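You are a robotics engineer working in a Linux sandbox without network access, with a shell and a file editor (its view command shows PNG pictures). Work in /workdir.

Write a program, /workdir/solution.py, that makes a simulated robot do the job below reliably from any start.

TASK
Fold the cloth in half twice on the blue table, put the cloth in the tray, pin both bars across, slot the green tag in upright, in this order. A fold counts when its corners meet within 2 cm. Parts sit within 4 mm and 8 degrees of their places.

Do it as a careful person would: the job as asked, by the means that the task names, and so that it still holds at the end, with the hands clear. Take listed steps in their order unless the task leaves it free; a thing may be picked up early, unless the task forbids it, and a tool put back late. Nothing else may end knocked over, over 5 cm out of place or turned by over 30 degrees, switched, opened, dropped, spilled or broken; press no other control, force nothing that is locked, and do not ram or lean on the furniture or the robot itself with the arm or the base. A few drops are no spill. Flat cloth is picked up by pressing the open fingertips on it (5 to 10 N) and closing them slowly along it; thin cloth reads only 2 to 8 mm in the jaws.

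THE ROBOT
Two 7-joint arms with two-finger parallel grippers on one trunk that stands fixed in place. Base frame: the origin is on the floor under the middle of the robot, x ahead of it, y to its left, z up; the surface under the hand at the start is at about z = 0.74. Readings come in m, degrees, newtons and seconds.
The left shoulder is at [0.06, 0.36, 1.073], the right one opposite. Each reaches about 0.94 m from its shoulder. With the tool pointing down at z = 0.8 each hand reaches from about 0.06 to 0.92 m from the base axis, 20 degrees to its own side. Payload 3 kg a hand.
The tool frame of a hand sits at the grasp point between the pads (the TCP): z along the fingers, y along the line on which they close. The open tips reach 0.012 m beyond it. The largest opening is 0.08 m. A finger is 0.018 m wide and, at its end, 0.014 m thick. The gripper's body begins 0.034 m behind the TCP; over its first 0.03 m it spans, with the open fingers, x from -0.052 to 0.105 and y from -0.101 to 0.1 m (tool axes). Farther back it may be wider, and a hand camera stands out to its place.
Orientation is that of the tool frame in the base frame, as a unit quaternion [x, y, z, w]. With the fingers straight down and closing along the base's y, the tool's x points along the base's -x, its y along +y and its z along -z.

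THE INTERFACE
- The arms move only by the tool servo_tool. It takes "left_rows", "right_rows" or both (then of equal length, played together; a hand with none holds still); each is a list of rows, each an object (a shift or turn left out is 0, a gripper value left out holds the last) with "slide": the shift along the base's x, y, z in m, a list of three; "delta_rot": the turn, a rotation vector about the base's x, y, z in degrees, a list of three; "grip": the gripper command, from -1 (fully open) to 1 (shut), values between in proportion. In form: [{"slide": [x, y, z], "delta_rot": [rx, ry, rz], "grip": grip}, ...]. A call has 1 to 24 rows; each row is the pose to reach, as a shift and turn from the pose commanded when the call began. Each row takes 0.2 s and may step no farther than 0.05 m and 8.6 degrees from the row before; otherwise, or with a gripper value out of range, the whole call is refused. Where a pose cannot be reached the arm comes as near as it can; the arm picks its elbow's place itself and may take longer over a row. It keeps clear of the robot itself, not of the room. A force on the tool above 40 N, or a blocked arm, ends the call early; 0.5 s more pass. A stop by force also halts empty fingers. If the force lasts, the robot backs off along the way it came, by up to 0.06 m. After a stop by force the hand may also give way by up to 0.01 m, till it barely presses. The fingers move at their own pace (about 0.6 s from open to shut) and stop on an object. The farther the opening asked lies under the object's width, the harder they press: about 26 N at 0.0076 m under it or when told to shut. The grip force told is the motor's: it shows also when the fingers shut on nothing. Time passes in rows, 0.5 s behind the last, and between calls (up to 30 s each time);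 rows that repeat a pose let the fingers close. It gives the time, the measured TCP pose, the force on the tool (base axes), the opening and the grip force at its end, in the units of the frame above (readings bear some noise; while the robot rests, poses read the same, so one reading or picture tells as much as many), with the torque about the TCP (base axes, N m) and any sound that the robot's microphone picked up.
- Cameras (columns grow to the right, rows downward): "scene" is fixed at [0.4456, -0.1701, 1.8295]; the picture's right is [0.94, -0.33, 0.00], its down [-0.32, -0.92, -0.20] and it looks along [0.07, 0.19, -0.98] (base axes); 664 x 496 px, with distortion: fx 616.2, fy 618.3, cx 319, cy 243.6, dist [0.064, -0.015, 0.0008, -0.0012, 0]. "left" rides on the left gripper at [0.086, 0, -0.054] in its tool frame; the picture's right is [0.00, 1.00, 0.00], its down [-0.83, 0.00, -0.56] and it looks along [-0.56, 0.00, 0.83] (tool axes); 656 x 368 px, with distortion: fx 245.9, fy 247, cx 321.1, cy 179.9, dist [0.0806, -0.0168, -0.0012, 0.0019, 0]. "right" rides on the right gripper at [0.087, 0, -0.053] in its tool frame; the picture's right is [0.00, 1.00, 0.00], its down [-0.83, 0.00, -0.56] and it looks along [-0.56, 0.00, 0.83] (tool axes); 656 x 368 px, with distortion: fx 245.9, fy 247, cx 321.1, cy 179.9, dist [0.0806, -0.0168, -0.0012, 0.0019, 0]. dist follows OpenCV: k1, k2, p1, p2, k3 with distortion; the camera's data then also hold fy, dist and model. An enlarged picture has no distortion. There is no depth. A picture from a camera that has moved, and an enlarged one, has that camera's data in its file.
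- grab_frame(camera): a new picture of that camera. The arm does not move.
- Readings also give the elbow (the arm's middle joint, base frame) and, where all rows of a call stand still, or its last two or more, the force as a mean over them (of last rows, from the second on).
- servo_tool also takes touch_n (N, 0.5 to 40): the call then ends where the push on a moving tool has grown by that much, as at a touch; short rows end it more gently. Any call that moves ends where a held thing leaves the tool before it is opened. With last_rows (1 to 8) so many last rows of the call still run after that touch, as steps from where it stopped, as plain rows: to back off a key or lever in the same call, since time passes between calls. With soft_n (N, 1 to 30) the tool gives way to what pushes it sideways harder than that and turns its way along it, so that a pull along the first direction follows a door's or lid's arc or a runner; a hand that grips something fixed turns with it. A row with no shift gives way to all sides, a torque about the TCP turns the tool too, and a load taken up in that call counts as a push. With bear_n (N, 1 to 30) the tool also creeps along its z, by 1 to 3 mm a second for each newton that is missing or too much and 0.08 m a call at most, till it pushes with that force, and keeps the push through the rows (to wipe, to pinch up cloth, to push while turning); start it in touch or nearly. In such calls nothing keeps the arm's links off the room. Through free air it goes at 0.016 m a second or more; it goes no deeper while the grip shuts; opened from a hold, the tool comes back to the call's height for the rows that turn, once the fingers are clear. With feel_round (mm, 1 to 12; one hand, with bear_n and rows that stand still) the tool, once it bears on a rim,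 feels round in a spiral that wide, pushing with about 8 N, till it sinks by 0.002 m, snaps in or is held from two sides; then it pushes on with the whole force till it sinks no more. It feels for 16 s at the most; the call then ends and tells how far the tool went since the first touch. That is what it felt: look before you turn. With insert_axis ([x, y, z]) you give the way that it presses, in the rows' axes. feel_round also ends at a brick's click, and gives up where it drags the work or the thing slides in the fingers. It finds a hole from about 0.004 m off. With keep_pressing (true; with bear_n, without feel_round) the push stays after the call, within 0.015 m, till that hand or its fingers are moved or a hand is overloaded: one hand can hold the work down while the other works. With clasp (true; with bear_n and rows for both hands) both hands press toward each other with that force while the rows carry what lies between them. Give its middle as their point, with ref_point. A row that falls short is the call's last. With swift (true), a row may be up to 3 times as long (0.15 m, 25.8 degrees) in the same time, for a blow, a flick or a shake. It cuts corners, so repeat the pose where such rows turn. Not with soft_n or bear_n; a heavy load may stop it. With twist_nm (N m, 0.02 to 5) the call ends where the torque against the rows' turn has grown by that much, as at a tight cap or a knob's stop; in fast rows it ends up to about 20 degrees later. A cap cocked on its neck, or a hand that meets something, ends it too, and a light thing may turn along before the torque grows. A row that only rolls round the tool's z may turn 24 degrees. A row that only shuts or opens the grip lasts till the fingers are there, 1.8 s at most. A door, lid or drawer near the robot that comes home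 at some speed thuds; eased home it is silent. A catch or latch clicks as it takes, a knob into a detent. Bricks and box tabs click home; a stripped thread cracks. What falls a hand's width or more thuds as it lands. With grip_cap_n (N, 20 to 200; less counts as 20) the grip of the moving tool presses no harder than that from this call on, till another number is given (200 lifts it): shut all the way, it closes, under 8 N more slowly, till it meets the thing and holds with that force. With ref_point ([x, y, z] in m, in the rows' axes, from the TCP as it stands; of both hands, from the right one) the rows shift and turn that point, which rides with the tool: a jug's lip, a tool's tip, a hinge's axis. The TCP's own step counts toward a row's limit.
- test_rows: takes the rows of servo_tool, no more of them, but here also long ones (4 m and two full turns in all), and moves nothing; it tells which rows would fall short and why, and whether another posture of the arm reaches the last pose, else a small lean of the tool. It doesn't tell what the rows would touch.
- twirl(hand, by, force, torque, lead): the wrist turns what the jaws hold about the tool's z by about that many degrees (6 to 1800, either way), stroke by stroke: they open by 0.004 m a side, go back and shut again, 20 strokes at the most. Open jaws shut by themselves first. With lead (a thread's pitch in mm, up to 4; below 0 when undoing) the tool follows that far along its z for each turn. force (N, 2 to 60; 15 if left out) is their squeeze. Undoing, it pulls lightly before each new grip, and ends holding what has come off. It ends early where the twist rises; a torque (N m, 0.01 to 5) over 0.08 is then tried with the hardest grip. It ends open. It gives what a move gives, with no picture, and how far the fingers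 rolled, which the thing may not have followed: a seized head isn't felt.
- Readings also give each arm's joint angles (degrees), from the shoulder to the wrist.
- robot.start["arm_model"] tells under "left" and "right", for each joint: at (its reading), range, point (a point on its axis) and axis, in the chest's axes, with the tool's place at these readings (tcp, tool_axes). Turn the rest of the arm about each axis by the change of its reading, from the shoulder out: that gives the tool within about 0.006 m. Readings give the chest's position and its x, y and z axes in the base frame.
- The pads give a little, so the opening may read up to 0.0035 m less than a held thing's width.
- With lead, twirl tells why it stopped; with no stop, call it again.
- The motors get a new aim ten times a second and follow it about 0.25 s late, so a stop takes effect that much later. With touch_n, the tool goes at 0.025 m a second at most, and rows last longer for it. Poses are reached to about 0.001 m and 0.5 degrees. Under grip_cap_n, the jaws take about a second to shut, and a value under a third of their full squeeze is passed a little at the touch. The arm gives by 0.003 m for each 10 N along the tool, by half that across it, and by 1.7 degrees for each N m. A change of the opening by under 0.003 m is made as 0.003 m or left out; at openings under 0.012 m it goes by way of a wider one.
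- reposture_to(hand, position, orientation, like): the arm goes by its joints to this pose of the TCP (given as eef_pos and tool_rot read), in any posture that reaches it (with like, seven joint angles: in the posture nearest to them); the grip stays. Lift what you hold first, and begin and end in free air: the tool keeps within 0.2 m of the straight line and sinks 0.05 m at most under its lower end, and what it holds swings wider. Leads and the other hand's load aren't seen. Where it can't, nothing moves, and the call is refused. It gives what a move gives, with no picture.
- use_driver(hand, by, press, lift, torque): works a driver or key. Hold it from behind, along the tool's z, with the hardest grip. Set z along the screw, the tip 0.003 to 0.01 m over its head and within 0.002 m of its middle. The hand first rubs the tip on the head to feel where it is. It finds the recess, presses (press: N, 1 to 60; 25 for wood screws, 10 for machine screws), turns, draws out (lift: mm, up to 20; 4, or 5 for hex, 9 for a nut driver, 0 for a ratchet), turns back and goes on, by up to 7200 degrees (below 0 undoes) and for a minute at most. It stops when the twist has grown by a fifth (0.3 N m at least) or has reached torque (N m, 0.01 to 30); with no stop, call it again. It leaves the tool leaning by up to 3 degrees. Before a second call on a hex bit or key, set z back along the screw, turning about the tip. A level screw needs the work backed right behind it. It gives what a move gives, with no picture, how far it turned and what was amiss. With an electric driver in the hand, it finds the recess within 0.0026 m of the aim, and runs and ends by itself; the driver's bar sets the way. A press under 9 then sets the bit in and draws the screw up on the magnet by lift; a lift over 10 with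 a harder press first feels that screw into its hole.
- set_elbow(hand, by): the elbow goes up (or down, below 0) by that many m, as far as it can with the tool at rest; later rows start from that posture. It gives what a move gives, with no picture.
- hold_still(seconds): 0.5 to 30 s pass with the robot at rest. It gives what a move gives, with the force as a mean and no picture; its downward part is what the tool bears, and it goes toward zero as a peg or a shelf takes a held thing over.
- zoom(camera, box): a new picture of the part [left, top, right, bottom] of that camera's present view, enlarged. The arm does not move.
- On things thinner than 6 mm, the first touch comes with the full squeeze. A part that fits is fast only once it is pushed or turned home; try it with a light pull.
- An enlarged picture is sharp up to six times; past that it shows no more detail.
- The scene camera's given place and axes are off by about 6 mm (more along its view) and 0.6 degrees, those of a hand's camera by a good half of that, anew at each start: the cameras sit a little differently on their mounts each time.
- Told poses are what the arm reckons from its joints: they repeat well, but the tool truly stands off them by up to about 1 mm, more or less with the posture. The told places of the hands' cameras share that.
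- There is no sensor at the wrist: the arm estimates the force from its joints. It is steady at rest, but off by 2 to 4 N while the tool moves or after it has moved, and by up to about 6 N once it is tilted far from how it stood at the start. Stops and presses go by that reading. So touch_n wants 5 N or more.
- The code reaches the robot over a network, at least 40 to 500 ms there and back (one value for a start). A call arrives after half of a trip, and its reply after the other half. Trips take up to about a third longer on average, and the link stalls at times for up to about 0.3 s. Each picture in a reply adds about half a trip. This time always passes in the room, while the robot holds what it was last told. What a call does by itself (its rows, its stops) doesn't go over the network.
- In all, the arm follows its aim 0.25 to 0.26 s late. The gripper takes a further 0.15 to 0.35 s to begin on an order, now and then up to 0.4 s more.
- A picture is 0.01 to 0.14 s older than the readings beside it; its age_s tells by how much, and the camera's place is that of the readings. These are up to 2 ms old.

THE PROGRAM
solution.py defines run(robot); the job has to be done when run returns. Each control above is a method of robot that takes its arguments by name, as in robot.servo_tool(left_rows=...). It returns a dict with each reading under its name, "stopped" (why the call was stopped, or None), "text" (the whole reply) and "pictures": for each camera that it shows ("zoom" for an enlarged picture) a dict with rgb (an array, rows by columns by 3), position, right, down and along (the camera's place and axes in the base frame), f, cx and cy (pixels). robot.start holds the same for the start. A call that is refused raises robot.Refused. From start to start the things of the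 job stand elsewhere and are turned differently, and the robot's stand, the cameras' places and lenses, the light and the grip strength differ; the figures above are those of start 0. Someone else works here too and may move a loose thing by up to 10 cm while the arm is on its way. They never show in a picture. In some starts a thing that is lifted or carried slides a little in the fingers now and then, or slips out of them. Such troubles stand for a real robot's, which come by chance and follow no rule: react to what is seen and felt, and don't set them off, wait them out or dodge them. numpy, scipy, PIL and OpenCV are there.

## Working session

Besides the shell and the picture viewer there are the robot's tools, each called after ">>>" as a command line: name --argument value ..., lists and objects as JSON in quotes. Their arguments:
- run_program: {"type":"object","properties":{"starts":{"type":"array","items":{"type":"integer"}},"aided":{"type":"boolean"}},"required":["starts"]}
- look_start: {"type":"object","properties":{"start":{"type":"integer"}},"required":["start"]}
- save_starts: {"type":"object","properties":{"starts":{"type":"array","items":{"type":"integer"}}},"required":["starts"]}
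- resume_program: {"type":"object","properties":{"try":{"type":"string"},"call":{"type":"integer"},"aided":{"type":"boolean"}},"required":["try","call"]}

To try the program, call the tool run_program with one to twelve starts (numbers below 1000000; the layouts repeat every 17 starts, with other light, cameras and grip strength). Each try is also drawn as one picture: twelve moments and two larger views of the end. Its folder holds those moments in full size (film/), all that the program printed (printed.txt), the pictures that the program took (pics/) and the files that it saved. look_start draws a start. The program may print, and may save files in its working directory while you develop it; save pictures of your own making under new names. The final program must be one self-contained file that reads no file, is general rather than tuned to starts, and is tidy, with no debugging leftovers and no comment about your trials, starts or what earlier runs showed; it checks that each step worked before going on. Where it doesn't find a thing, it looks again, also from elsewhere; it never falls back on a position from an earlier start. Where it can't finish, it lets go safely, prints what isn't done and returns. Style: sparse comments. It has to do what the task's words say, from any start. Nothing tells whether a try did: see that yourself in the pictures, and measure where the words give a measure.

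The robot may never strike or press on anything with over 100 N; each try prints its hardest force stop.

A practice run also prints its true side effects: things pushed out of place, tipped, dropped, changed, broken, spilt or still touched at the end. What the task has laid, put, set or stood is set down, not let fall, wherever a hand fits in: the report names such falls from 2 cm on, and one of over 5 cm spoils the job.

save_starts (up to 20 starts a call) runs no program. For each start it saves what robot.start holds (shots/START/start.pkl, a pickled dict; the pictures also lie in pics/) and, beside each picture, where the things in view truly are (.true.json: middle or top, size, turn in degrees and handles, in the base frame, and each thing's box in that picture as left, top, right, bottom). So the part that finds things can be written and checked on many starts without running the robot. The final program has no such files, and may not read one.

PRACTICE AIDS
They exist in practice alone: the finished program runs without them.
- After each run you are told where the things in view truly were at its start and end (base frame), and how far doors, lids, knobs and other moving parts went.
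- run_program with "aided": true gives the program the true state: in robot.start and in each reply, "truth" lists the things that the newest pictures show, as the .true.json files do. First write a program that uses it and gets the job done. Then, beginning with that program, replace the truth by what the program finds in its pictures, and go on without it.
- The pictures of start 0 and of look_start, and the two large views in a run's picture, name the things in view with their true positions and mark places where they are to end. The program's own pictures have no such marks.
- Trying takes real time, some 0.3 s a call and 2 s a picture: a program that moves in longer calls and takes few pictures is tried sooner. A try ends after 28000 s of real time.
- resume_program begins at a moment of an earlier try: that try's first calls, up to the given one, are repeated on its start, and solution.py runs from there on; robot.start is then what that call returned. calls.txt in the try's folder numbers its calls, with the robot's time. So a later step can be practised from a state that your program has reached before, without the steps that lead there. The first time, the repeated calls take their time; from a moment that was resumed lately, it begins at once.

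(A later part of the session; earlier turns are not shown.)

View /workdir/view/m0.png

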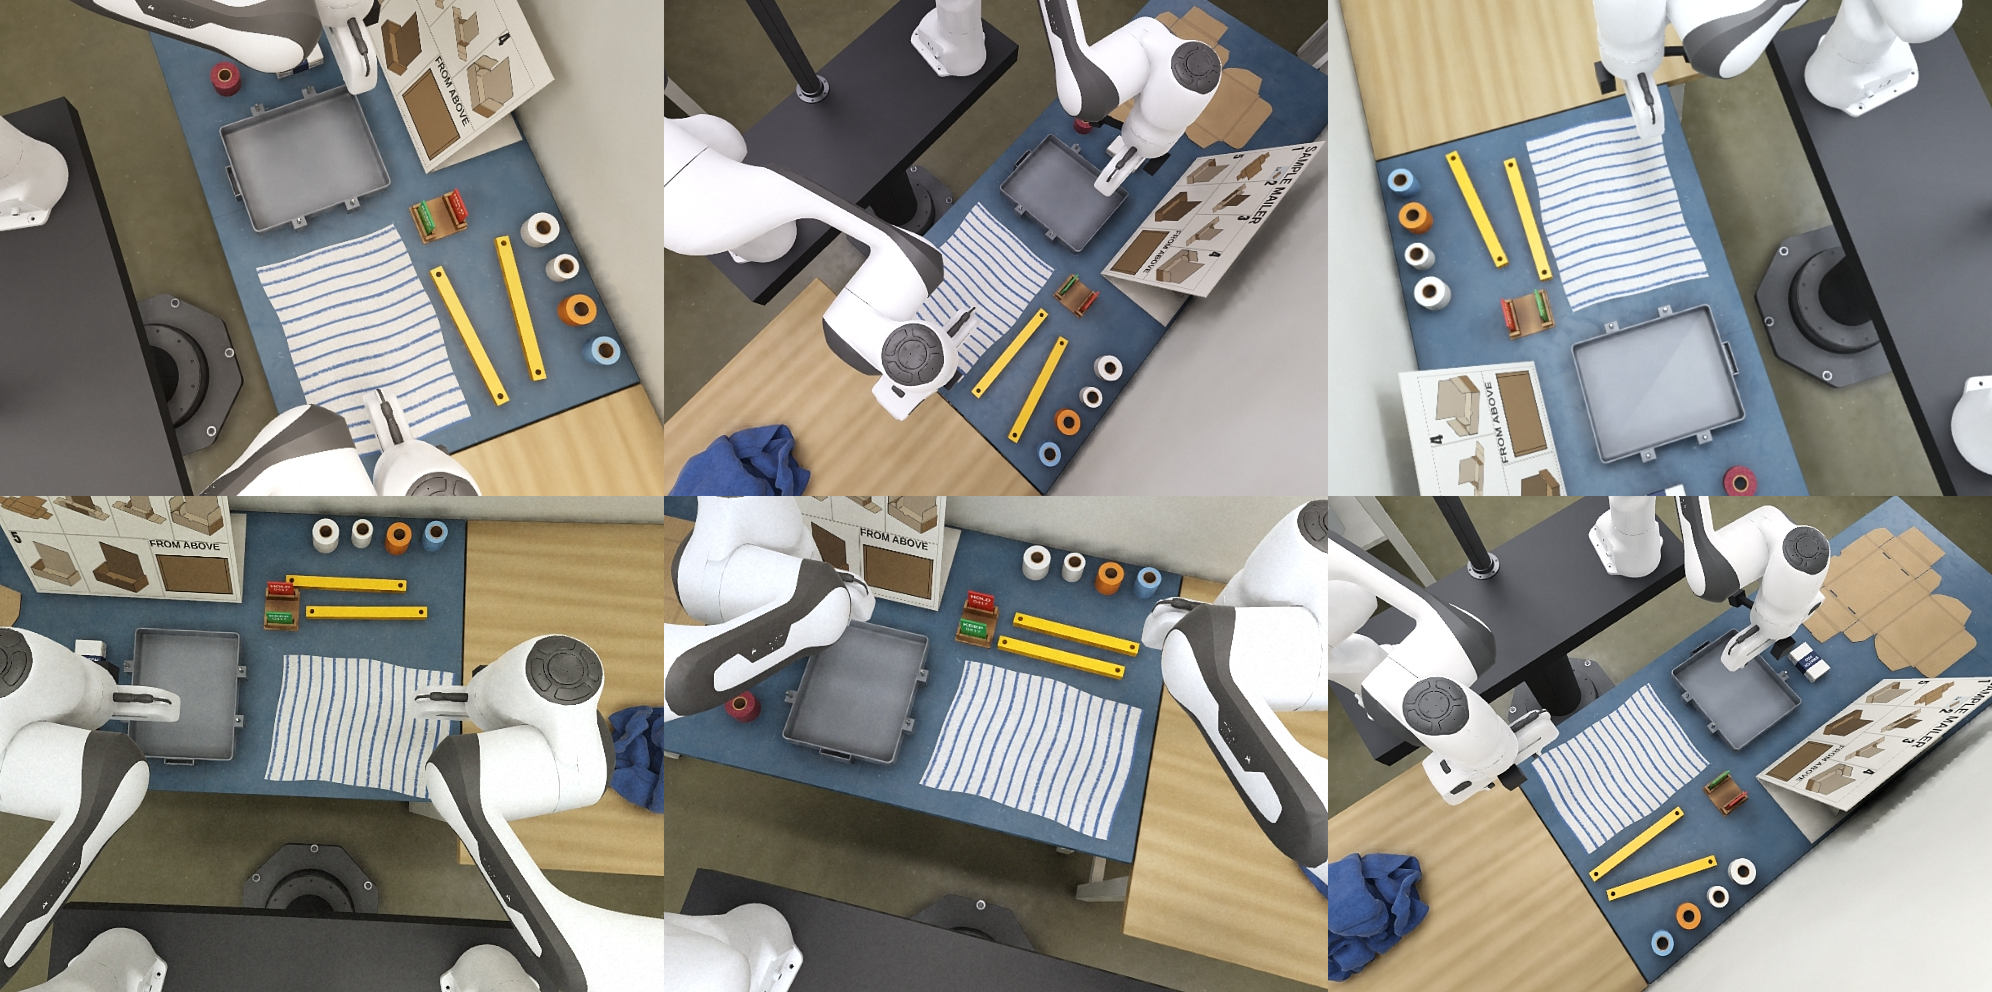

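View /workdir/view/m1.png

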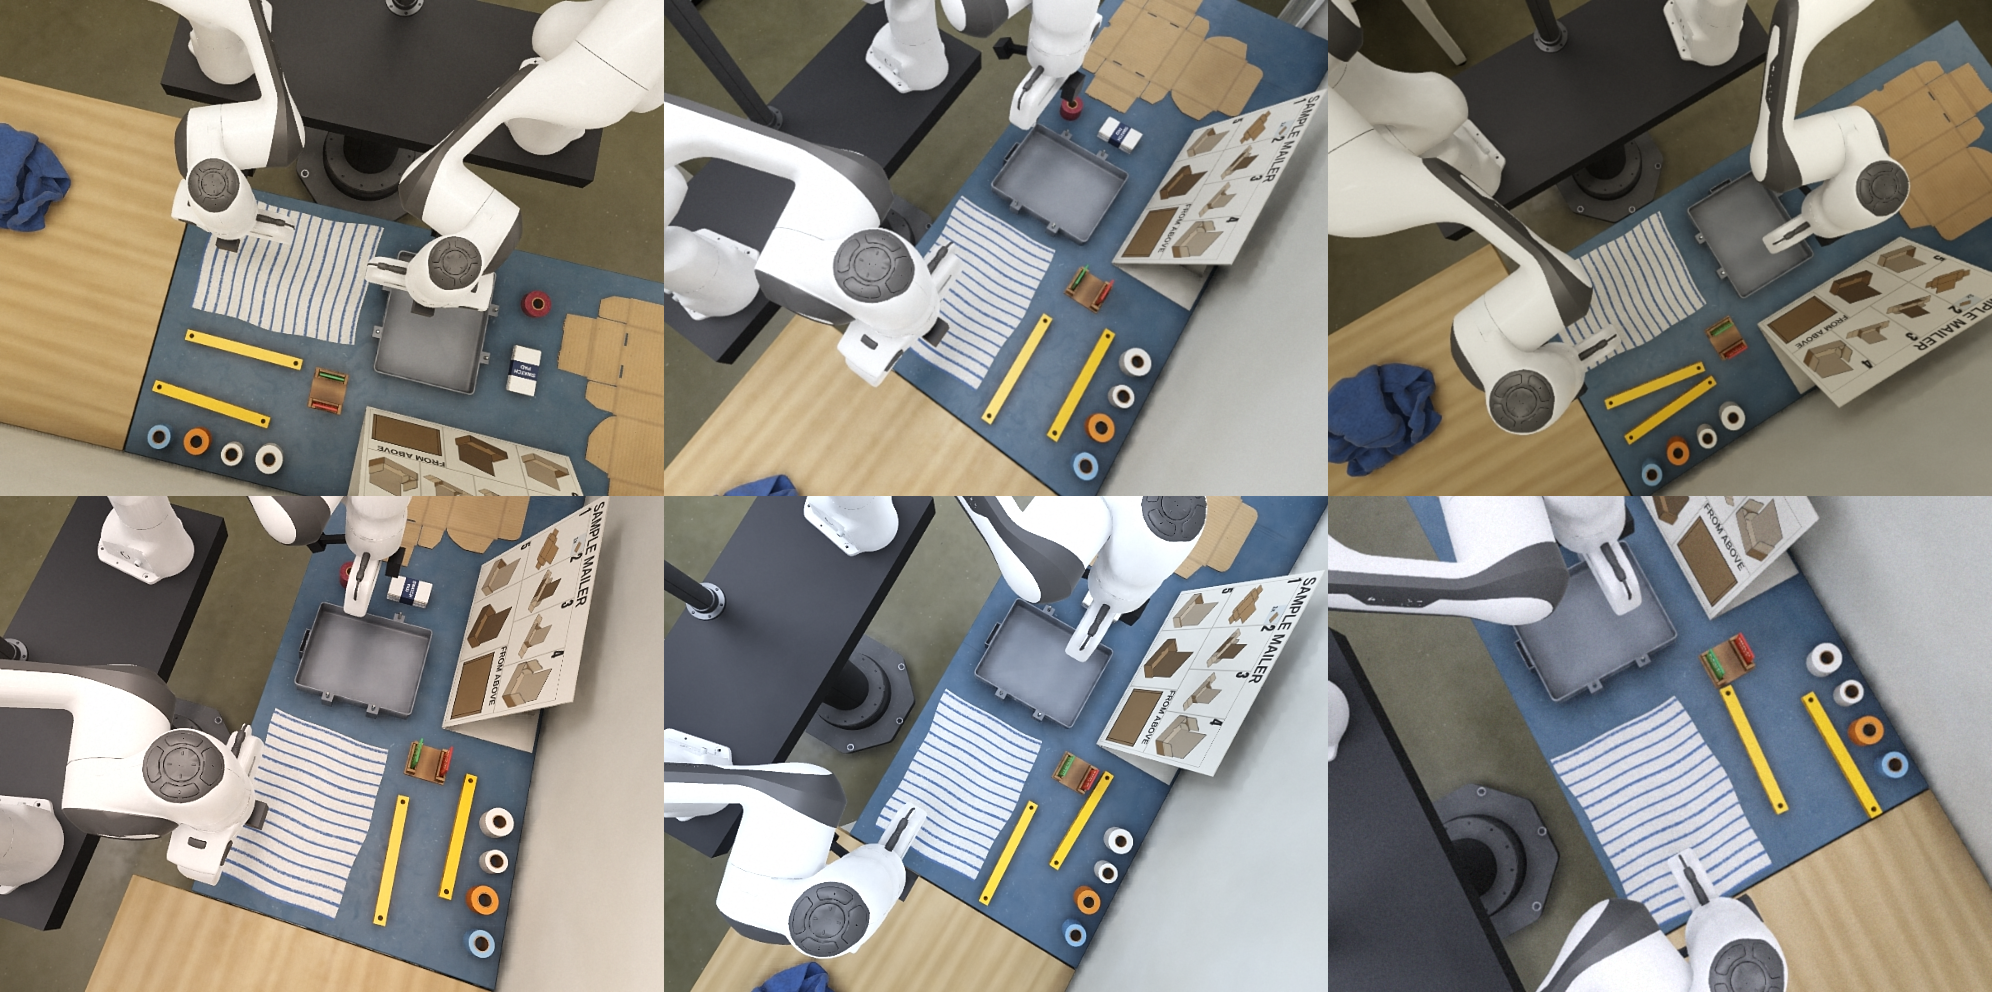

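View /workdir/view/m2.png

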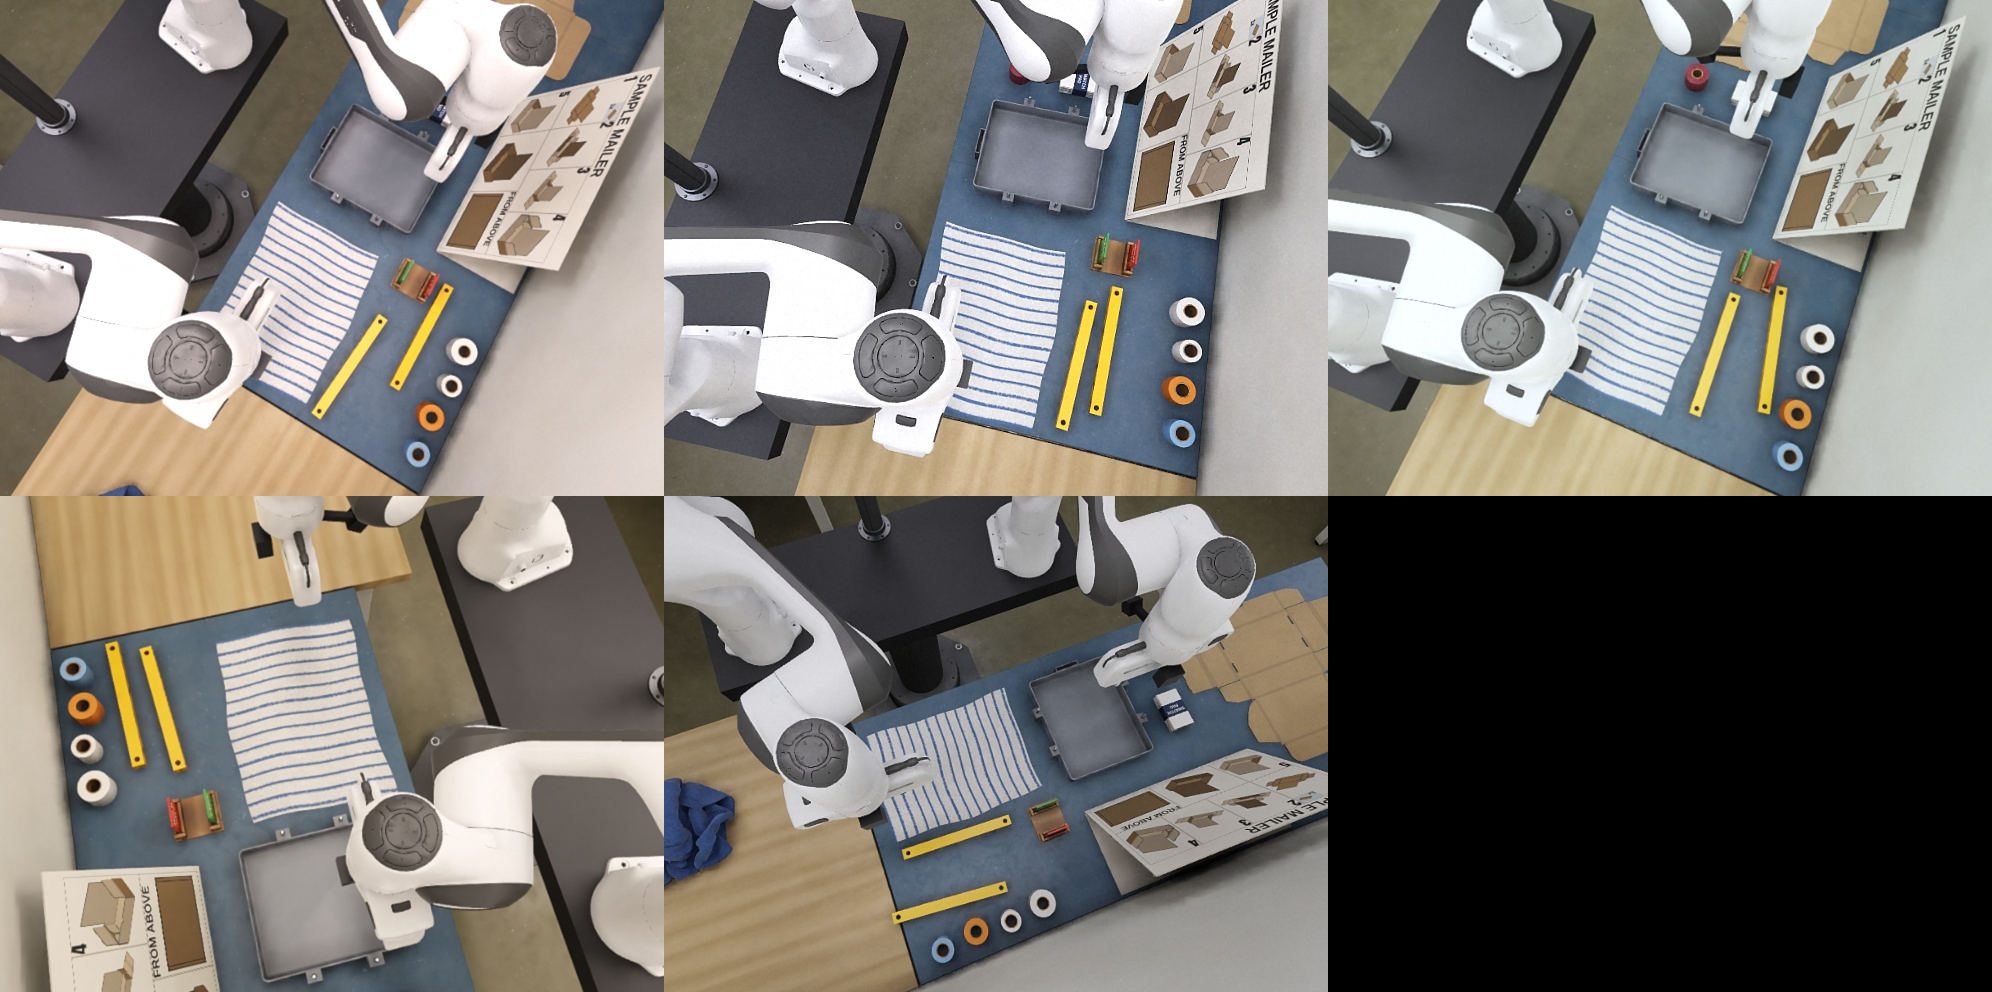

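```bash
cd /workdir; python3 -c "
import json,pickle,numpy as np
for i in range(17):
    s=pickle.load(open(f'shots/{i}/start.pkl','rb'))
    print('---',i,s['left_eef_pos'],s['right_eef_pos'],s['chest position'],s['chest axes'][0], s['pictures']['scene']['position'],s['pictures']['scene']['f'])
    seen=set()
    for c in ['scene','left','right']:
      for t in json.load(open(f'shots/{i}/pics/000_{c}.true.json'))['things']:
        if 'mailer' in t['name']: continue
        key=(t['name'],str(t.get('centre')))
        if key in seen: continue
        seen.add(key)
        if t['name'] in('cloth',): print('  ',t['name'],t['corners'])
        elif t['name'] in ('tray','keeper bar','green tag','red tag','blue table'): print('  ',t['name'],t.get('centre',t.get('top')),t.get('size'),t.get('yaw'))
"
```

```text
--- 0 [0.6182, 0.2595, 1.0402] [0.4975, -0.2994, 1.0031] [-0.0001, -0.0, 1.0728] [1.0, 0.0004, 0.0] [ 0.4456 -0.1701  1.8295] 616.2
   cloth [[0.395, 0.058, 0.741], [0.396, -0.302, 0.742], [0.656, -0.311, 0.741], [0.655, 0.049, 0.741]]
   blue table [0.649, 0.315, 0.74] [1.31, 0.578] -90.0
   tray [0.545, 0.215, 0.744] [0.204, 0.254] -90.0
   keeper bar [0.703, -0.179, 0.748] [0.25, 0.022, 0.016] -86.0
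   keeper bar [0.805, -0.166, 0.748] [0.25, 0.022, 0.016] -99.0
   green tag [0.705, 0.03, 0.78] [0.05, 0.004, 0.07] -90.0
   tray [0.539, 0.215, 0.767] [0.244, 0.272, 0.055] -90.0
   red tag [0.765, 0.03, 0.78] [0.05, 0.004, 0.07] -90.0
--- 1 [0.6337, 0.2201, 1.0309] [0.608, -0.2939, 1.0102] [0.0001, 0.0001, 1.0729] [1.0, 0.0004, 0.0] [ 0.6852 -0.2577  1.8038] 438.4
   cloth [[0.395, 0.058, 0.741], [0.396, -0.302, 0.742], [0.656, -0.311, 0.741], [0.655, 0.049, 0.741]]
   blue table [0.649, 0.315, 0.74] [1.31, 0.578] -90.0
   tray [0.545, 0.215, 0.744] [0.204, 0.254] -90.0
   keeper bar [0.702, -0.175, 0.748] [0.25, 0.022, 0.016] -90.0
   keeper bar [0.801, -0.191, 0.748] [0.25, 0.022, 0.016] -79.0
   green tag [0.705, 0.03, 0.78] [0.05, 0.004, 0.07] -90.0
   tray [0.539, 0.215, 0.767] [0.244, 0.272, 0.055] -90.0
   red tag [0.765, 0.03, 0.78] [0.05, 0.004, 0.07] -90.0
--- 2 [0.4183, 0.5793, 1.0809] [0.511, -0.2878, 1.0503] [-0.0001, 0.0003, 1.073] [1.0, 0.0004, 0.0] [0.6317 0.203  1.9742] 678.7
   cloth [[0.445, -0.042, 0.741], [0.446, -0.402, 0.742], [0.706, -0.411, 0.741], [0.705, -0.051, 0.741]]
   blue table [0.699, 0.215, 0.74] [1.31, 0.578] -90.0
   tray [0.595, 0.115, 0.744] [0.204, 0.254] -90.0
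   keeper bar [0.741, -0.248, 0.748] [0.25, 0.022, 0.016] -88.0
   keeper bar [0.829, -0.295, 0.748] [0.25, 0.022, 0.016] 100.0
   green tag [0.755, -0.07, 0.78] [0.05, 0.004, 0.07] -90.0
--- 3 [0.5192, 0.2801, 1.0538] [0.5412, -0.2385, 1.036] [0.0, 0.0, 1.0732] [1.0, 0.0004, 0.0] [ 0.4253 -0.0121  1.7888] 510.9
   cloth [[0.409, -0.261, 0.742], [0.667, -0.287, 0.741], [0.691, 0.072, 0.741], [0.432, 0.098, 0.741]]
   blue table [0.699, 0.365, 0.74] [1.31, 0.578] -90.0
   tray [0.595, 0.265, 0.744] [0.204, 0.254] -90.0
   keeper bar [0.845, -0.051, 0.748] [0.25, 0.022, 0.016] 90.0
   keeper bar [0.786, -0.096, 0.748] [0.25, 0.022, 0.016] -88.0
   green tag [0.755, 0.08, 0.78] [0.05, 0.004, 0.07] -90.0
   tray [0.589, 0.265, 0.767] [0.244, 0.272, 0.055] -90.0
   red tag [0.815, 0.08, 0.78] [0.05, 0.004, 0.07] -90.0
--- 4 [0.5697, 0.3415, 1.0071] [0.5898, -0.2246, 1.0811] [0.0001, -0.0002, 1.073] [1.0, 0.0004, 0.0] [2.1780e-01 7.0000e-04 1.7777e+00] 571.8
   cloth [[0.38, -0.202, 0.742], [0.639, -0.224, 0.741], [0.657, 0.135, 0.741], [0.398, 0.158, 0.741]]
   blue table [0.649, 0.415, 0.74] [1.31, 0.578] -90.0
   tray [0.545, 0.315, 0.744] [0.204, 0.254] -90.0
   keeper bar [0.705, -0.045, 0.748] [0.25, 0.022, 0.016] -92.0
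   keeper bar [0.76, -0.064, 0.748] [0.25, 0.022, 0.016] -92.0
   green tag [0.705, 0.13, 0.78] [0.05, 0.004, 0.07] -90.0
   tray [0.539, 0.315, 0.767] [0.244, 0.272, 0.055] -90.0
   red tag [0.765, 0.13, 0.78] [0.05, 0.004, 0.07] -90.0
--- 5 [0.5625, 0.32, 0.9802] [0.4941, -0.2096, 1.0399] [-0.0, 0.0001, 1.073] [1.0, 0.0004, 0.0] [ 0.7884 -0.1226  1.7923] 446.9
   cloth [[0.395, 0.158, 0.741], [0.396, -0.202, 0.742], [0.656, -0.211, 0.741], [0.655, 0.149, 0.741]]
   blue table [0.649, 0.415, 0.74] [1.31, 0.578] -90.0
   tray [0.545, 0.315, 0.744] [0.204, 0.254] -90.0
   keeper bar [0.704, -0.103, 0.748] [0.25, 0.022, 0.016] -91.0
   keeper bar [0.796, -0.103, 0.748] [0.25, 0.022, 0.016] 71.0
   green tag [0.705, 0.13, 0.78] [0.05, 0.004, 0.07] -90.0
   tray [0.539, 0.315, 0.767] [0.244, 0.272, 0.055] -90.0
   red tag [0.765, 0.13, 0.78] [0.05, 0.004, 0.07] -90.0
--- 6 [0.52, 0.1427, 1.041] [0.4901, -0.1896, 1.0379] [0.0, 0.0, 1.0728] [1.0, 0.0004, 0.0] [0.692  0.0058 2.1979] 678.7
   cloth [[0.37, 0.07, 0.741], [0.373, -0.29, 0.742], [0.633, -0.297, 0.741], [0.63, 0.062, 0.741]]
   blue table [0.649, 0.315, 0.74] [1.31, 0.578] -90.0
   tray [0.545, 0.215, 0.744] [0.204, 0.254] -90.0
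   keeper bar [0.694, -0.161, 0.748] [0.25, 0.022, 0.016] -91.0
   keeper bar [0.815, -0.198, 0.748] [0.25, 0.022, 0.016] -94.0
   green tag [0.705, 0.03, 0.78] [0.05, 0.004, 0.07] -90.0
   tray [0.539, 0.215, 0.767] [0.244, 0.272, 0.055] -90.0
   red tag [0.765, 0.03, 0.78] [0.05, 0.004, 0.07] -90.0
--- 7 [0.4872, 0.2303, 1.0686] [0.5382, -0.216, 1.0786] [-0.0, 0.0001, 1.0729] [1.0, 0.0, 0.0] [ 0.6877 -0.2627  1.7569] 465.1
   cloth [[0.366, 0.113, 0.741], [0.389, -0.246, 0.742], [0.649, -0.239, 0.741], [0.626, 0.12, 0.741]]
   blue table [0.649, 0.365, 0.74] [1.31, 0.578] -90.0
   tray [0.545, 0.265, 0.744] [0.204, 0.254] -90.0
   keeper bar [0.821, -0.1, 0.748] [0.25, 0.022, 0.016] -89.0
   keeper bar [0.696, -0.148, 0.748] [0.25, 0.022, 0.016] -88.0
   green tag [0.705, 0.08, 0.78] [0.05, 0.004, 0.07] -90.0
   tray [0.539, 0.265, 0.767] [0.244, 0.272, 0.055] -90.0
   red tag [0.765, 0.08, 0.78] [0.05, 0.004, 0.07] -90.0
--- 8 [0.5822, 0.2027, 0.9991] [0.5712, -0.3052, 1.0646] [0.0, -0.0, 1.0731] [1.0, 0.0, 0.0] [ 0.5343 -0.1337  1.8395] 435.8
   cloth [[0.367, -0.355, 0.742], [0.626, -0.374, 0.741], [0.64, -0.015, 0.741], [0.381, 0.005, 0.741]]
   blue table [0.649, 0.265, 0.74] [1.31, 0.578] -90.0
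   tray [0.545, 0.165, 0.744] [0.204, 0.254] -90.0
   keeper bar [0.807, -0.222, 0.748] [0.25, 0.022, 0.016] -88.0
   keeper bar [0.74, -0.226, 0.748] [0.25, 0.022, 0.016] -100.0
   green tag [0.705, -0.02, 0.78] [0.05, 0.004, 0.07] -90.0
   tray [0.539, 0.165, 0.767] [0.244, 0.272, 0.055] -90.0
   red tag [0.765, -0.02, 0.78] [0.05, 0.004, 0.07] -90.0
--- 9 [0.5743, 0.2439, 1.0036] [0.4955, -0.214, 1.0383] [0.0001, -0.0001, 1.0729] [1.0, 0.0004, 0.0] [ 0.6477 -0.2791  1.7561] 497.2
   cloth [[0.424, -0.303, 0.742], [0.683, -0.323, 0.741], [0.699, 0.036, 0.741], [0.44, 0.057, 0.741]]
   blue table [0.699, 0.315, 0.74] [1.31, 0.578] -90.0
   tray [0.595, 0.215, 0.744] [0.204, 0.254] -90.0
   keeper bar [0.76, -0.179, 0.748] [0.25, 0.022, 0.016] -87.0
   keeper bar [0.876, -0.097, 0.748] [0.25, 0.022, 0.016] -90.0
   green tag [0.755, 0.03, 0.78] [0.05, 0.004, 0.07] -90.0
   tray [0.589, 0.215, 0.767] [0.244, 0.272, 0.055] -90.0
   red tag [0.815, 0.03, 0.78] [0.05, 0.004, 0.07] -90.0
--- 10 [0.6316, 0.2908, 1.0785] [0.5388, -0.2228, 1.066] [-0.0001, 0.0002, 1.0731] [1.0, 0.0, 0.0] [ 0.5947 -0.0383  1.7842] 442.7
   cloth [[0.424, 0.103, 0.741], [0.443, -0.256, 0.742], [0.703, -0.251, 0.741], [0.684, 0.108, 0.741]]
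   blue table [0.699, 0.365, 0.74] [1.31, 0.578] -90.0
   tray [0.595, 0.265, 0.744] [0.204, 0.254] -90.0
   keeper bar [0.739, -0.153, 0.748] [0.25, 0.022, 0.016] -88.0
   keeper bar [0.849, -0.006, 0.748] [0.25, 0.022, 0.016] -92.0
   green tag [0.755, 0.08, 0.78] [0.05, 0.004, 0.07] -90.0
   tray [0.589, 0.265, 0.767] [0.244, 0.272, 0.055] -90.0
   red tag [0.815, 0.08, 0.78] [0.05, 0.004, 0.07] -90.0
--- 11 [0.623, 0.2408, 1.0863] [0.5326, -0.2534, 1.0311] [-0.0, 0.0001, 1.0729] [1.0, 0.0, 0.0] [ 0.527  -0.0771  1.8674] 607.5
   cloth [[0.408, 0.076, 0.741], [0.415, -0.284, 0.742], [0.675, -0.287, 0.741], [0.668, 0.072, 0.741]]
   blue table [0.699, 0.365, 0.74] [1.31, 0.578] -90.0
   tray [0.595, 0.265, 0.744] [0.204, 0.254] -90.0
   keeper bar [0.747, -0.086, 0.748] [0.25, 0.022, 0.016] -95.0
   keeper bar [0.883, -0.171, 0.748] [0.25, 0.022, 0.016] 90.0
   green tag [0.755, 0.08, 0.78] [0.05, 0.004, 0.07] -90.0
   tray [0.589, 0.265, 0.767] [0.244, 0.272, 0.055] -90.0
   red tag [0.815, 0.08, 0.78] [0.05, 0.004, 0.07] -90.0
--- 12 [0.6392, 0.2768, 1.0257] [0.5104, -0.1985, 1.0746] [0.0001, -0.0, 1.0729] [1.0, 0.0004, 0.0] [ 0.5925 -0.1146  1.7774] 465.3
   cloth [[0.38, 0.086, 0.741], [0.397, -0.273, 0.742], [0.657, -0.269, 0.741], [0.64, 0.089, 0.741]]
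   blue table [0.649, 0.365, 0.74] [1.31, 0.578] -90.0
   tray [0.545, 0.265, 0.744] [0.204, 0.254] -90.0
   keeper bar [0.699, -0.15, 0.748] [0.25, 0.022, 0.016] -96.0
   keeper bar [0.804, -0.018, 0.748] [0.25, 0.022, 0.016] -91.0
   green tag [0.705, 0.08, 0.78] [0.05, 0.004, 0.07] -90.0
   tray [0.539, 0.265, 0.767] [0.244, 0.272, 0.055] -90.0
   red tag [0.765, 0.08, 0.78] [0.05, 0.004, 0.07] -90.0
--- 13 [0.6186, 0.2026, 1.0134] [0.4557, -0.2699, 1.0794] [-0.0001, 0.0, 1.0732] [1.0, 0.0004, 0.0] [ 0.5264 -0.2703  1.7692] 502.2
   cloth [[0.377, 0.031, 0.741], [0.375, -0.329, 0.742], [0.635, -0.339, 0.741], [0.637, 0.02, 0.741]]
   blue table [0.649, 0.315, 0.74] [1.31, 0.578] -90.0
   tray [0.545, 0.215, 0.744] [0.204, 0.254] -90.0
   keeper bar [0.697, -0.198, 0.748] [0.25, 0.022, 0.016] -94.0
   keeper bar [0.748, -0.159, 0.748] [0.25, 0.022, 0.016] -92.0
   green tag [0.705, 0.03, 0.78] [0.05, 0.004, 0.07] -90.0
   tray [0.539, 0.215, 0.767] [0.244, 0.272, 0.055] -90.0
   red tag [0.765, 0.03, 0.78] [0.05, 0.004, 0.07] -90.0
--- 14 [0.6053, 0.2237, 1.0519] [0.4728, -0.2609, 1.0317] [-0.0001, 0.0001, 1.0731] [1.0, 0.0004, 0.0] [ 0.6051 -0.2523  1.7717] 487.7
   cloth [[0.395, 0.058, 0.741], [0.396, -0.302, 0.742], [0.656, -0.311, 0.741], [0.655, 0.049, 0.741]]
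   blue table [0.649, 0.315, 0.74] [1.31, 0.578] -90.0
   tray [0.545, 0.215, 0.744] [0.204, 0.254] -90.0
   keeper bar [0.713, -0.155, 0.748] [0.25, 0.022, 0.016] 91.0
   keeper bar [0.816, -0.103, 0.748] [0.25, 0.022, 0.016] -80.0
   green tag [0.705, 0.03, 0.78] [0.05, 0.004, 0.07] -90.0
   tray [0.539, 0.215, 0.767] [0.244, 0.272, 0.055] -90.0
   red tag [0.765, 0.03, 0.78] [0.05, 0.004, 0.07] -90.0
--- 15 [0.4815, 0.2093, 0.9806] [0.4864, -0.2425, 1.0255] [-0.0002, -0.0002, 1.073] [1.0, 0.0, 0.0] [0.5761 0.2852 1.8179] 614.2
   cloth [[0.381, 0.075, 0.741], [0.38, -0.285, 0.742], [0.64, -0.294, 0.741], [0.641, 0.065, 0.741]]
   blue table [0.649, 0.315, 0.74] [1.31, 0.578] -90.0
   tray [0.545, 0.215, 0.744] [0.204, 0.254] -90.0
   keeper bar [0.759, -0.182, 0.748] [0.25, 0.022, 0.016] -85.0
   keeper bar [0.824, -0.206, 0.748] [0.25, 0.022, 0.016] 93.0
   green tag [0.705, 0.03, 0.78] [0.05, 0.004, 0.07] -90.0
   tray [0.539, 0.215, 0.767] [0.244, 0.272, 0.055] -90.0
   red tag [0.765, 0.03, 0.78] [0.05, 0.004, 0.07] -90.0
--- 16 [0.5734, 0.3304, 1.0704] [0.623, -0.174, 1.0849] [0.0001, 0.0002, 1.0732] [1.0, 0.0, 0.0] [ 0.7967 -0.0585  1.8195] 467.0
   cloth [[0.395, 0.158, 0.741], [0.396, -0.202, 0.742], [0.656, -0.211, 0.741], [0.655, 0.149, 0.741]]
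   blue table [0.649, 0.415, 0.74] [1.31, 0.578] -90.0
   tray [0.545, 0.315, 0.744] [0.204, 0.254] -90.0
   keeper bar [0.819, -0.137, 0.748] [0.25, 0.022, 0.016] 84.0
   keeper bar [0.696, -0.077, 0.748] [0.25, 0.022, 0.016] 87.0
   green tag [0.705, 0.13, 0.78] [0.05, 0.004, 0.07] -90.0
   tray [0.539, 0.315, 0.767] [0.244, 0.272, 0.055] -90.0
   red tag [0.765, 0.13, 0.78] [0.05, 0.004, 0.07] -90.0
```

```bash
cd /workdir; cat > solution.py <<'EOF'
import numpy as np, cv2, pickle
from scipy.spatial.transform import Rotation as R

DOWN = R.from_quat([0,1,0,0])
def ori(yaw=0, pitch=0, roll=0):
    return R.from_euler('z',yaw,degrees=True)*R.from_euler('y',pitch,degrees=True)*R.from_euler('x',roll,degrees=True)*DOWN

class Bot:
    def __init__(s, robot):
        s.r=robot; s.last=robot.start
    def pos(s,h): return np.array(s.last[h+'_eef_pos'])
    def rot(s,h): return R.from_quat(s.last[h+'_tool_rot'])
    def move(s,h,p,q,grip=None,step=0.045,**kw):
        p=np.array(p,float)
        d=p-s.pos(h); w=(q*s.rot(h).inv()).as_rotvec(degrees=True)
        n=int(max(1,np.ceil(np.linalg.norm(d)/step),np.ceil(np.linalg.norm(w)/8)))
        rows=[dict(slide=list(d*(i+1)/n),delta_rot=list(w*(i+1)/n)) for i in range(n)]
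        if grip is not None:
            for r in rows: r['grip']=grip
        s.last=s.r.servo_tool(**{h+'_rows':rows},**kw)
        print(h,p,s.pos(h),s.last['stopped'],list(s.last['pictures']))
        return s.last
def save(name,pic):
    cv2.imwrite(name+'.png',pic['rgb'][:,:,::-1]); pickle.dump(pic,open(name+'.pkl','wb'))
def run(robot):
    b=Bot(robot)
    r=b.move('right',[0.45,-0.5,1.05],ori())
    print(r['text']); print({k:v for k,v in r.items() if k not in('pictures','text')})
    b.move('left',[0.50,0.215,0.95],ori(0,34))
    r=robot.grab_frame(camera='left'); print(r['text']); print(r.keys())
    save('a1',r['pictures']['left'])
    b.move('left',[0.47,0.215,0.86],ori(0,0))
    r=robot.grab_frame(camera='left')
    save('a2',r['pictures']['left'])
    b.move('left',[0.40,0.215,0.85],ori(0,0))
    r=robot.grab_frame(camera='left')
    save('a3',r['pictures']['left'])
    r=robot.zoom(camera='left',box=[220,60,420,240]); print(r['text']); print({k:v for k,v in r['pictures']['zoom'].items() if k!='rgb'}, r['pictures']['zoom']['rgb'].shape)
    save('a4',r['pictures']['zoom'])
    b.move('left',[0.50,0.11,0.84],ori(0,0))
    r=robot.grab_frame(camera='left')
    save('a5',r['pictures']['left'])
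    r=robot.zoom(camera='left',box=[220,60,420,240])
    save('a6',r['pictures']['zoom'])
    b.move('left',[0.66,0.03,0.87],ori(0,0))
    r=robot.grab_frame(camera='left')
    save('a7',r['pictures']['left'])
    r=robot.zoom(camera='left',box=[220,100,420,280])
    save('a8',r['pictures']['zoom'])
    b.move('left',[0.5,0.2,1.0],ori(0,0))
    b.move('left',[0.45,0.55,1.05],ori(0,0))
    r=robot.grab_frame(camera='scene')
    save('a9',r['pictures']['scene'])
    r=robot.zoom(camera='scene',box=[200,70,420,250])
    save('a10',r['pictures']['zoom'])
EOF
```

```text
(no output)
```

>>> run_program --starts '[0]' --aided true

```text
start 0: the program ran to its end; ended at 18 s after 18 calls; force stops 0; side effects: none; picture: runs/002_start0/film.png
truly, at the start (base frame, m): cloth middle [0.53, -0.129, 0.741], its own corners [[0.395, 0.058, 0.741], [0.396, -0.302, 0.742], [0.656, -0.311, 0.741], [0.655, 0.049, 0.741]], 100% lying open; blue table top [0.649, 0.315, 0.74], turned -90.0 degrees; tray top [0.545, 0.215, 0.744], turned -90.0 degrees; keeper bar middle [0.703, -0.179, 0.748], turned -86.0 degrees; keeper bar middle [0.805, -0.166, 0.748], turned -99.0 degrees; green tag middle [0.705, 0.03, 0.78], turned -90.0 degrees; tray middle [0.539, 0.215, 0.767], turned -90.0 degrees; leaflet middle [0.843, 0.325, 0.873], turned -90.0 degrees; swatch pad middle [0.6, 0.415, 0.752], turned -180.0 degrees; binding roll middle [0.46, 0.415, 0.756], turned 90.0 degrees; red tag middle [0.765, 0.03, 0.78], turned -90.0 degrees; brown mailer right inner wall middle [0.52, 0.514, 0.741], turned to 0.0 degrees (shut 90.0, open 0.0); brown mailer right wall top middle [0.52, 0.545, 0.741], turned to 0.0 degrees (shut 90.0, open 0.0); brown mailer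 right back ear middle [0.612, 0.582, 0.741], turned to 0.0 degrees (shut 90.0, open 0.0); brown mailer right outer wall middle [0.52, 0.578, 0.741], turned to 0.0 degrees (shut 90.0, open 0.0)
truly, at the end (base frame, m): cloth middle [0.53, -0.129, 0.741], its own corners [[0.395, 0.058, 0.741], [0.396, -0.302, 0.742], [0.656, -0.311, 0.741], [0.655, 0.049, 0.741]], 100% lying open; blue table top [0.649, 0.315, 0.74], turned -90.0 degrees; tray top [0.545, 0.215, 0.744], turned -90.0 degrees; keeper bar middle [0.703, -0.179, 0.748], turned -86.0 degrees; keeper bar middle [0.805, -0.166, 0.748], turned -99.0 degrees; green tag middle [0.705, 0.03, 0.78], turned -90.0 degrees; brown mailer right front ear middle [0.428, 0.582, 0.741], turned to -0.0 degrees (shut 90.0, open 0.0); brown mailer right wall top middle [0.52, 0.545, 0.741], turned to 0.0 degrees (shut 90.0, open 0.0); brown mailer right outer wall middle [0.52, 0.578, 0.741], turned to 0.0 degrees (shut 90.0, open 0.0); brown mailer right inner wall middle [0.52, 0.514, 0.741], turned to 0.0 degrees (shut 90.0, open 0.0); binding roll middle [0.46, 0.415, 0.756], turned 90.0 degrees; brown mailer front wall middle [0.427, 0.71, 0.741], turned to 0.0 degrees (shut 90.0, open 0.0); brown mailer right back ear middle [0.612, 0.582, 0.741], turned to 0.0 degrees (shut 90.0, open 0.0); brown mailer middle [0.52, 0.71, 0.741], turned -90.0 degrees; swatch pad middle [0.6, 0.415, 0.752], turned -180.0 degrees; blue t-shirt middle [0.464, -0.744, 0.786], its own corners (two of the hem, then the upper outer ends) [[0.562, -0.786, 0.742], [0.53, -0.768, 0.741], [0.561, -0.704, 0.77], [0.56, -0.718, 0.744]], the middle of its top edge [0.405, -0.723, 0.819], 13% lying open
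truly, parts that move: brown mailer right inner wall turns from 90 (shut) to 0 (open) degrees: 0 at the start, 0 to 0 on the way, 0 at the end; brown mailer right wall top turns from 90 (shut) to 0 (open) degrees: 0 at the start, 0 to 0 on the way, 0 at the end; brown mailer right back ear turns from 90 (shut) to 0 (open) degrees: 0 at the start, 0 to 0 on the way, 0 at the end; brown mailer right outer wall turns from 90 (shut) to 0 (open) degrees: 0 at the start, 0 to 0 on the way, 0 at the end; brown mailer right front ear turns from 90 (shut) to 0 (open) degrees: -0 at the start, -0 to -0 on the way, -0 at the end; brown mailer front wall turns from 90 (shut) to 0 (open) degrees: 0 at the start, 0 to 0 on the way, 0 at the end
ilt': 0, 'foot_top_z': [0.74, 0.795]}, {'name': 'leaflet', 'centre': [0.843, 0.325, 0.873], 'size': [0.42, 0.193, 0.265], 'yaw': -90.0, 'tilt': 0, 'foot_top_z': [0.74, 1.005]}, {'name': 'swatch pad', 'centre': [0.6, 0.415, 0.752], 'size': [0.093, 0.053, 0.025], 'yaw': -180.0, 'tilt': 0, 'foot_top_z': [0.74, 0.765]}, {'name': 'binding roll', 'centre': [0.46, 0.415, 0.756], 'size': [0.054, 0.054, 0.032], 'yaw': 90.0, 'tilt': 0, 'foot_top_z': [0.74, 0.772]}, {'name': 'blue t-shirt', 'centre': [0.464, -0.744, 0.786], 'corners': [[0.376, -0.83, 0.808], [0.559, -0.846, 0.755], [0.544, -0.649, 0.745], [0.418, -0.626, 0.749]], 'top_z': 0.881, 'own_corners': [[0.562, -0.786, 0.742], [0.53, -0.768, 0.741], [0.561, -0.704, 0.77], [0.56, -0.718, 0.744]], 'lies_open': 0.13, 'neck': [0.405, -0.723, 0.819]}, {'name': 'red tag', 'centre': [0.765, 0.03, 0.78], 'size': [0.05, 0.004, 0.07], 'yaw': -90.0, 'tilt': 0, 'foot_top_z': [0.745, 0.815]}, {'name': 'brown mailer right inner wall', 'centre': [0.52, 0.514, 0.741], 'handles': [[0.52, 0.493, 0.741]], 'moves':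 'turns', 'axis': [-1.0, 0.0, 0.0], 'pivot': [0.52, 0.542, 0.741], 'now': 0.0, 'shut_open': [90.0, 0.0]}, {'name': 'brown mailer right wall top', 'centre': [0.52, 0.545, 0.741], 'moves': 'turns', 'axis': [-1.0, 0.0, 0.0], 'pivot': [0.52, 0.549, 0.741], 'now': 0.0, 'shut_open': [90.0, 0.0]}, {'name': 'brown mailer right back ear', 'centre': [0.612, 0.582, 0.741], 'handles': [[0.608, 0.558, 0.741]], 'moves': 'turns', 'axis': [-1.0, 0.0, 0.0], 'pivot': [0.614, 0.61, 0.741], 'now': 0.0, 'shut_open': [90.0, 0.0]}, {'name': 'brown mailer right outer wall', 'centre': [0.52, 0.578, 0.741], 'moves': 'turns', 'axis': [-1.0, 0.0, 0.0], 'pivot': [0.52, 0.607, 0.741], 'now': 0.0, 'shut_open': [90.0, 0.0]}]}
left [0.5   0.215 0.95 ] [0.4994 0.2143 0.951 ] None []
taken
dict_keys(['stopped', 'text', 'taken', 'truth', 'pictures'])
left [0.47  0.215 0.86 ] [0.4708 0.2152 0.8596] None []
left [0.4   0.215 0.85 ] [0.3994 0.2157 0.8497] None []
2.11 times; it has an f, cx and cy of its own
{'position': array([0.314 , 0.2153, 0.9034]), 'right': array([5.0e-04, 1.0e+00, 3.1e-03]), 'down': array([ 0.8273, -0.0021,  0.5617]), 'along': array([ 0.5617,  0.0022, -0.8273]), 'f': 519.0, 'cx': 330.6, 'cy': 247.1, 'age_s': 0.122} (373, 656, 3)
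left [0.5  0.11 0.84] [0.5001 0.1093 0.8393] None []
left [0.66 0.03 0.87] [0.6599 0.0304 0.8699] None []
left [0.5 0.2 1. ] [0.4999 0.2001 1.0004] None []
left [0.45 0.55 1.05] [0.451  0.5489 1.0505] None []
```

```bash
cd /workdir; ls -R runs | head -70; cut -c1-900 runs/002_start0/printed.txt | head -30; cat runs/002_start0/calls.txt | cut -c1-200
```

```text
runs:
002_start0

runs/002_start0:
a1.pkl
a1.png
a10.pkl
a10.png
a2.pkl
a2.png
a3.pkl
a3.png
a4.pkl
a4.png
a5.pkl
a5.png
a6.pkl
a6.png
a7.pkl
a7.png
a8.pkl
a8.png
a9.pkl
a9.png
calls.txt
film
film.png
pics
printed.txt
solution.py

runs/002_start0/film:
00_0s.png
01_0s.png
02_6s.png
03_6s.png
04_12s.png
05_12s.png
06_17s.png
07_17s.png
08_18s.png
09_18s.png
10_18s.png
11_18s.png

runs/002_start0/pics:
000_left.json
000_left.png
000_right.json
000_right.png
000_scene.json
000_scene.png
003_left.json
003_left.png
006_left.json
006_left.png
008_left.json
008_left.png
009_zoom.json
009_zoom.png
011_left.json
011_left.png
012_zoom.json
012_zoom.png
015_left.json
015_left.png
016_zoom.json
016_zoom.png
020_scene.json
020_scene.png
right [ 0.45 -0.5   1.05] [ 0.4492 -0.5003  1.0504] None []
time_s: 1.7
left_eef_pos: [0.6183, 0.2593, 1.0402]
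left_tool_rot: [0.0, 1.0, 0.0, 0.0]
left_wrist_force: [0.2, 1.2, -0.3]
left_torque: [-0.03, 0.01, -0.06]
left_grip_width: 0.08
left_grip_force: 0.1
left_joint angles: [5.9, 5.1, 4.5, 116.9, -0.5, 58.1, 10.6]
left_elbow: [0.169, 0.3419, 1.3812]
right_eef_pos: [0.4492, -0.5003, 1.0504]
right_tool_rot: [-0.002, 1.0, 0.001, -0.001]
right_wrist_force: [0.4, 1.1, 0.0]
right_torque: [-0.08, -0.15, 0.0]
right_grip_width: 0.08
right_grip_force: 0.1
right_joint angles: [-8.0, -22.2, -11.3, 144.7, -5.0, 57.4, -16.0]
right_elbow: [0.013, -0.3698, 1.396]
right joints allow a turn about the tool's z of: [180.0, -230.0]
chest position: [-0.0001, 0.0001, 1.0728]
chest axes: [[1.0, -0.0001, 0.0], [0.0001, 1.0, -0.0001], [0.0, 0.0001, 1.0]]
{'stopped': None, 'time_s': 1.7, 'left_eef_pos': [0.6183, 0.2593, 1.0402], 'left_tool_rot': [0.0, 1.0, 0.0, 0.0], 'left_wrist_force': [0.2, 1.2, -0.3], 'left_torque': [-0.03, 0.01, -0.06], 'left_grip_width': 0.08, 'left_grip_force': 0.1, 'left_joint angles': [5.9, 5.1, 4.5, 116.9, -0.5, 58.1, 10.6], 'left_elbow': [0.169, 0.3419, 1.3812], 'right_eef_pos': [0.4492, -0.5003, 1.0504], 'right_tool_rot': [-0.002, 1.0, 0.001, -0.001], 'right_wrist_force': [0.4, 1.1, 0.0], 'right_torque': [-0.08, -0.15, 0.0], 'right_grip_width': 0.08, 'right_grip_force': 0.1, 'right_joint angles': [-8.0, -22.2, -11.3, 144.7, -5.0, 57.4, -16.0], 'right_elbow': [0.013, -0.3698, 1.396], "right joints allow a turn about the tool's z of": [180.0, -230.0], 'chest position': [-0.0001, 0.0001, 1.0728], 'chest axes': [[1.0, -0.0001, 0.0], [0.0001, 1.0, -0.0001], [0.0, 0.0001, 1.0]], 'truth': [{'name': 'cloth', 'centre': 
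left [0.5   0.215 0.95 ] [0.4994 0.2143 0.951 ] None []
taken
dict_keys(['stopped', 'text', 'taken', 'truth', 'pictures'])
left [0.47  0.215 0.86 ] [0.4708 0.2152 0.8596] None []
left [0.4   0.215 0.85 ] [0.3994 0.2157 0.8497] None []
2.11 times; it has an f, cx and cy of its own
{'position': array([0.314 , 0.2153, 0.9034]), 'right': array([5.0e-04, 1.0e+00, 3.1e-03]), 'down': array([ 0.8273, -0.0021,  0.5617]), 'along': array([ 0.5617,  0.0022, -0.8273]), 'f': 519.0, 'cx': 330.6, 'cy': 247.1, 'age_s': 0.122} (373, 656, 3)
left [0.5  0.11 0.84] [0.5001 0.1093 0.8393] None []
1 1.7 s servo_tool
2 3.4 s servo_tool
3 3.7 s grab_frame
4 5.5 s servo_tool
5 5.7 s grab_frame
6 7.0 s servo_tool
7 7.2 s grab_frame
8 7.6 s zoom
9 9.2 s servo_tool
10 9.5 s grab_frame
11 9.8 s zoom
12 11.7 s servo_tool
13 11.9 s grab_frame
14 12.2 s zoom
15 14.4 s servo_tool
16 17.5 s servo_tool
17 17.7 s grab_frame
18 18.1 s zoom
```

```bash
cd /workdir; cat > mont.py <<'EOF'
import sys,cv2,numpy as np
out=sys.argv[1]; cols=int(sys.argv[2]); fs=sys.argv[3:]
ims=[cv2.imread(f) for f in fs]
H=max(i.shape[0] for i in ims); W=max(i.shape[1] for i in ims)
tiles=[]
for f,i in zip(fs,ims):
    t=np.zeros((H,W,3),np.uint8); t[:i.shape[0],:i.shape[1]]=i
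    cv2.putText(t,'/'.join(f.split('/')[-2:])[-30:],(4,14),0,0.45,(0,0,255),1)
    tiles.append(t)
while len(tiles)%cols: tiles.append(np.zeros((H,W,3),np.uint8))
cv2.imwrite(out,np.vstack([np.hstack(tiles[i:i+cols]) for i in range(0,len(tiles),cols)]))
EOF
cd runs/002_start0; python3 ../../mont.py ../../view/a.png 3 a1.png a2.png a3.png a4.png a5.png a6.png a7.png a8.png a10.png
```

```text
(no output)
```

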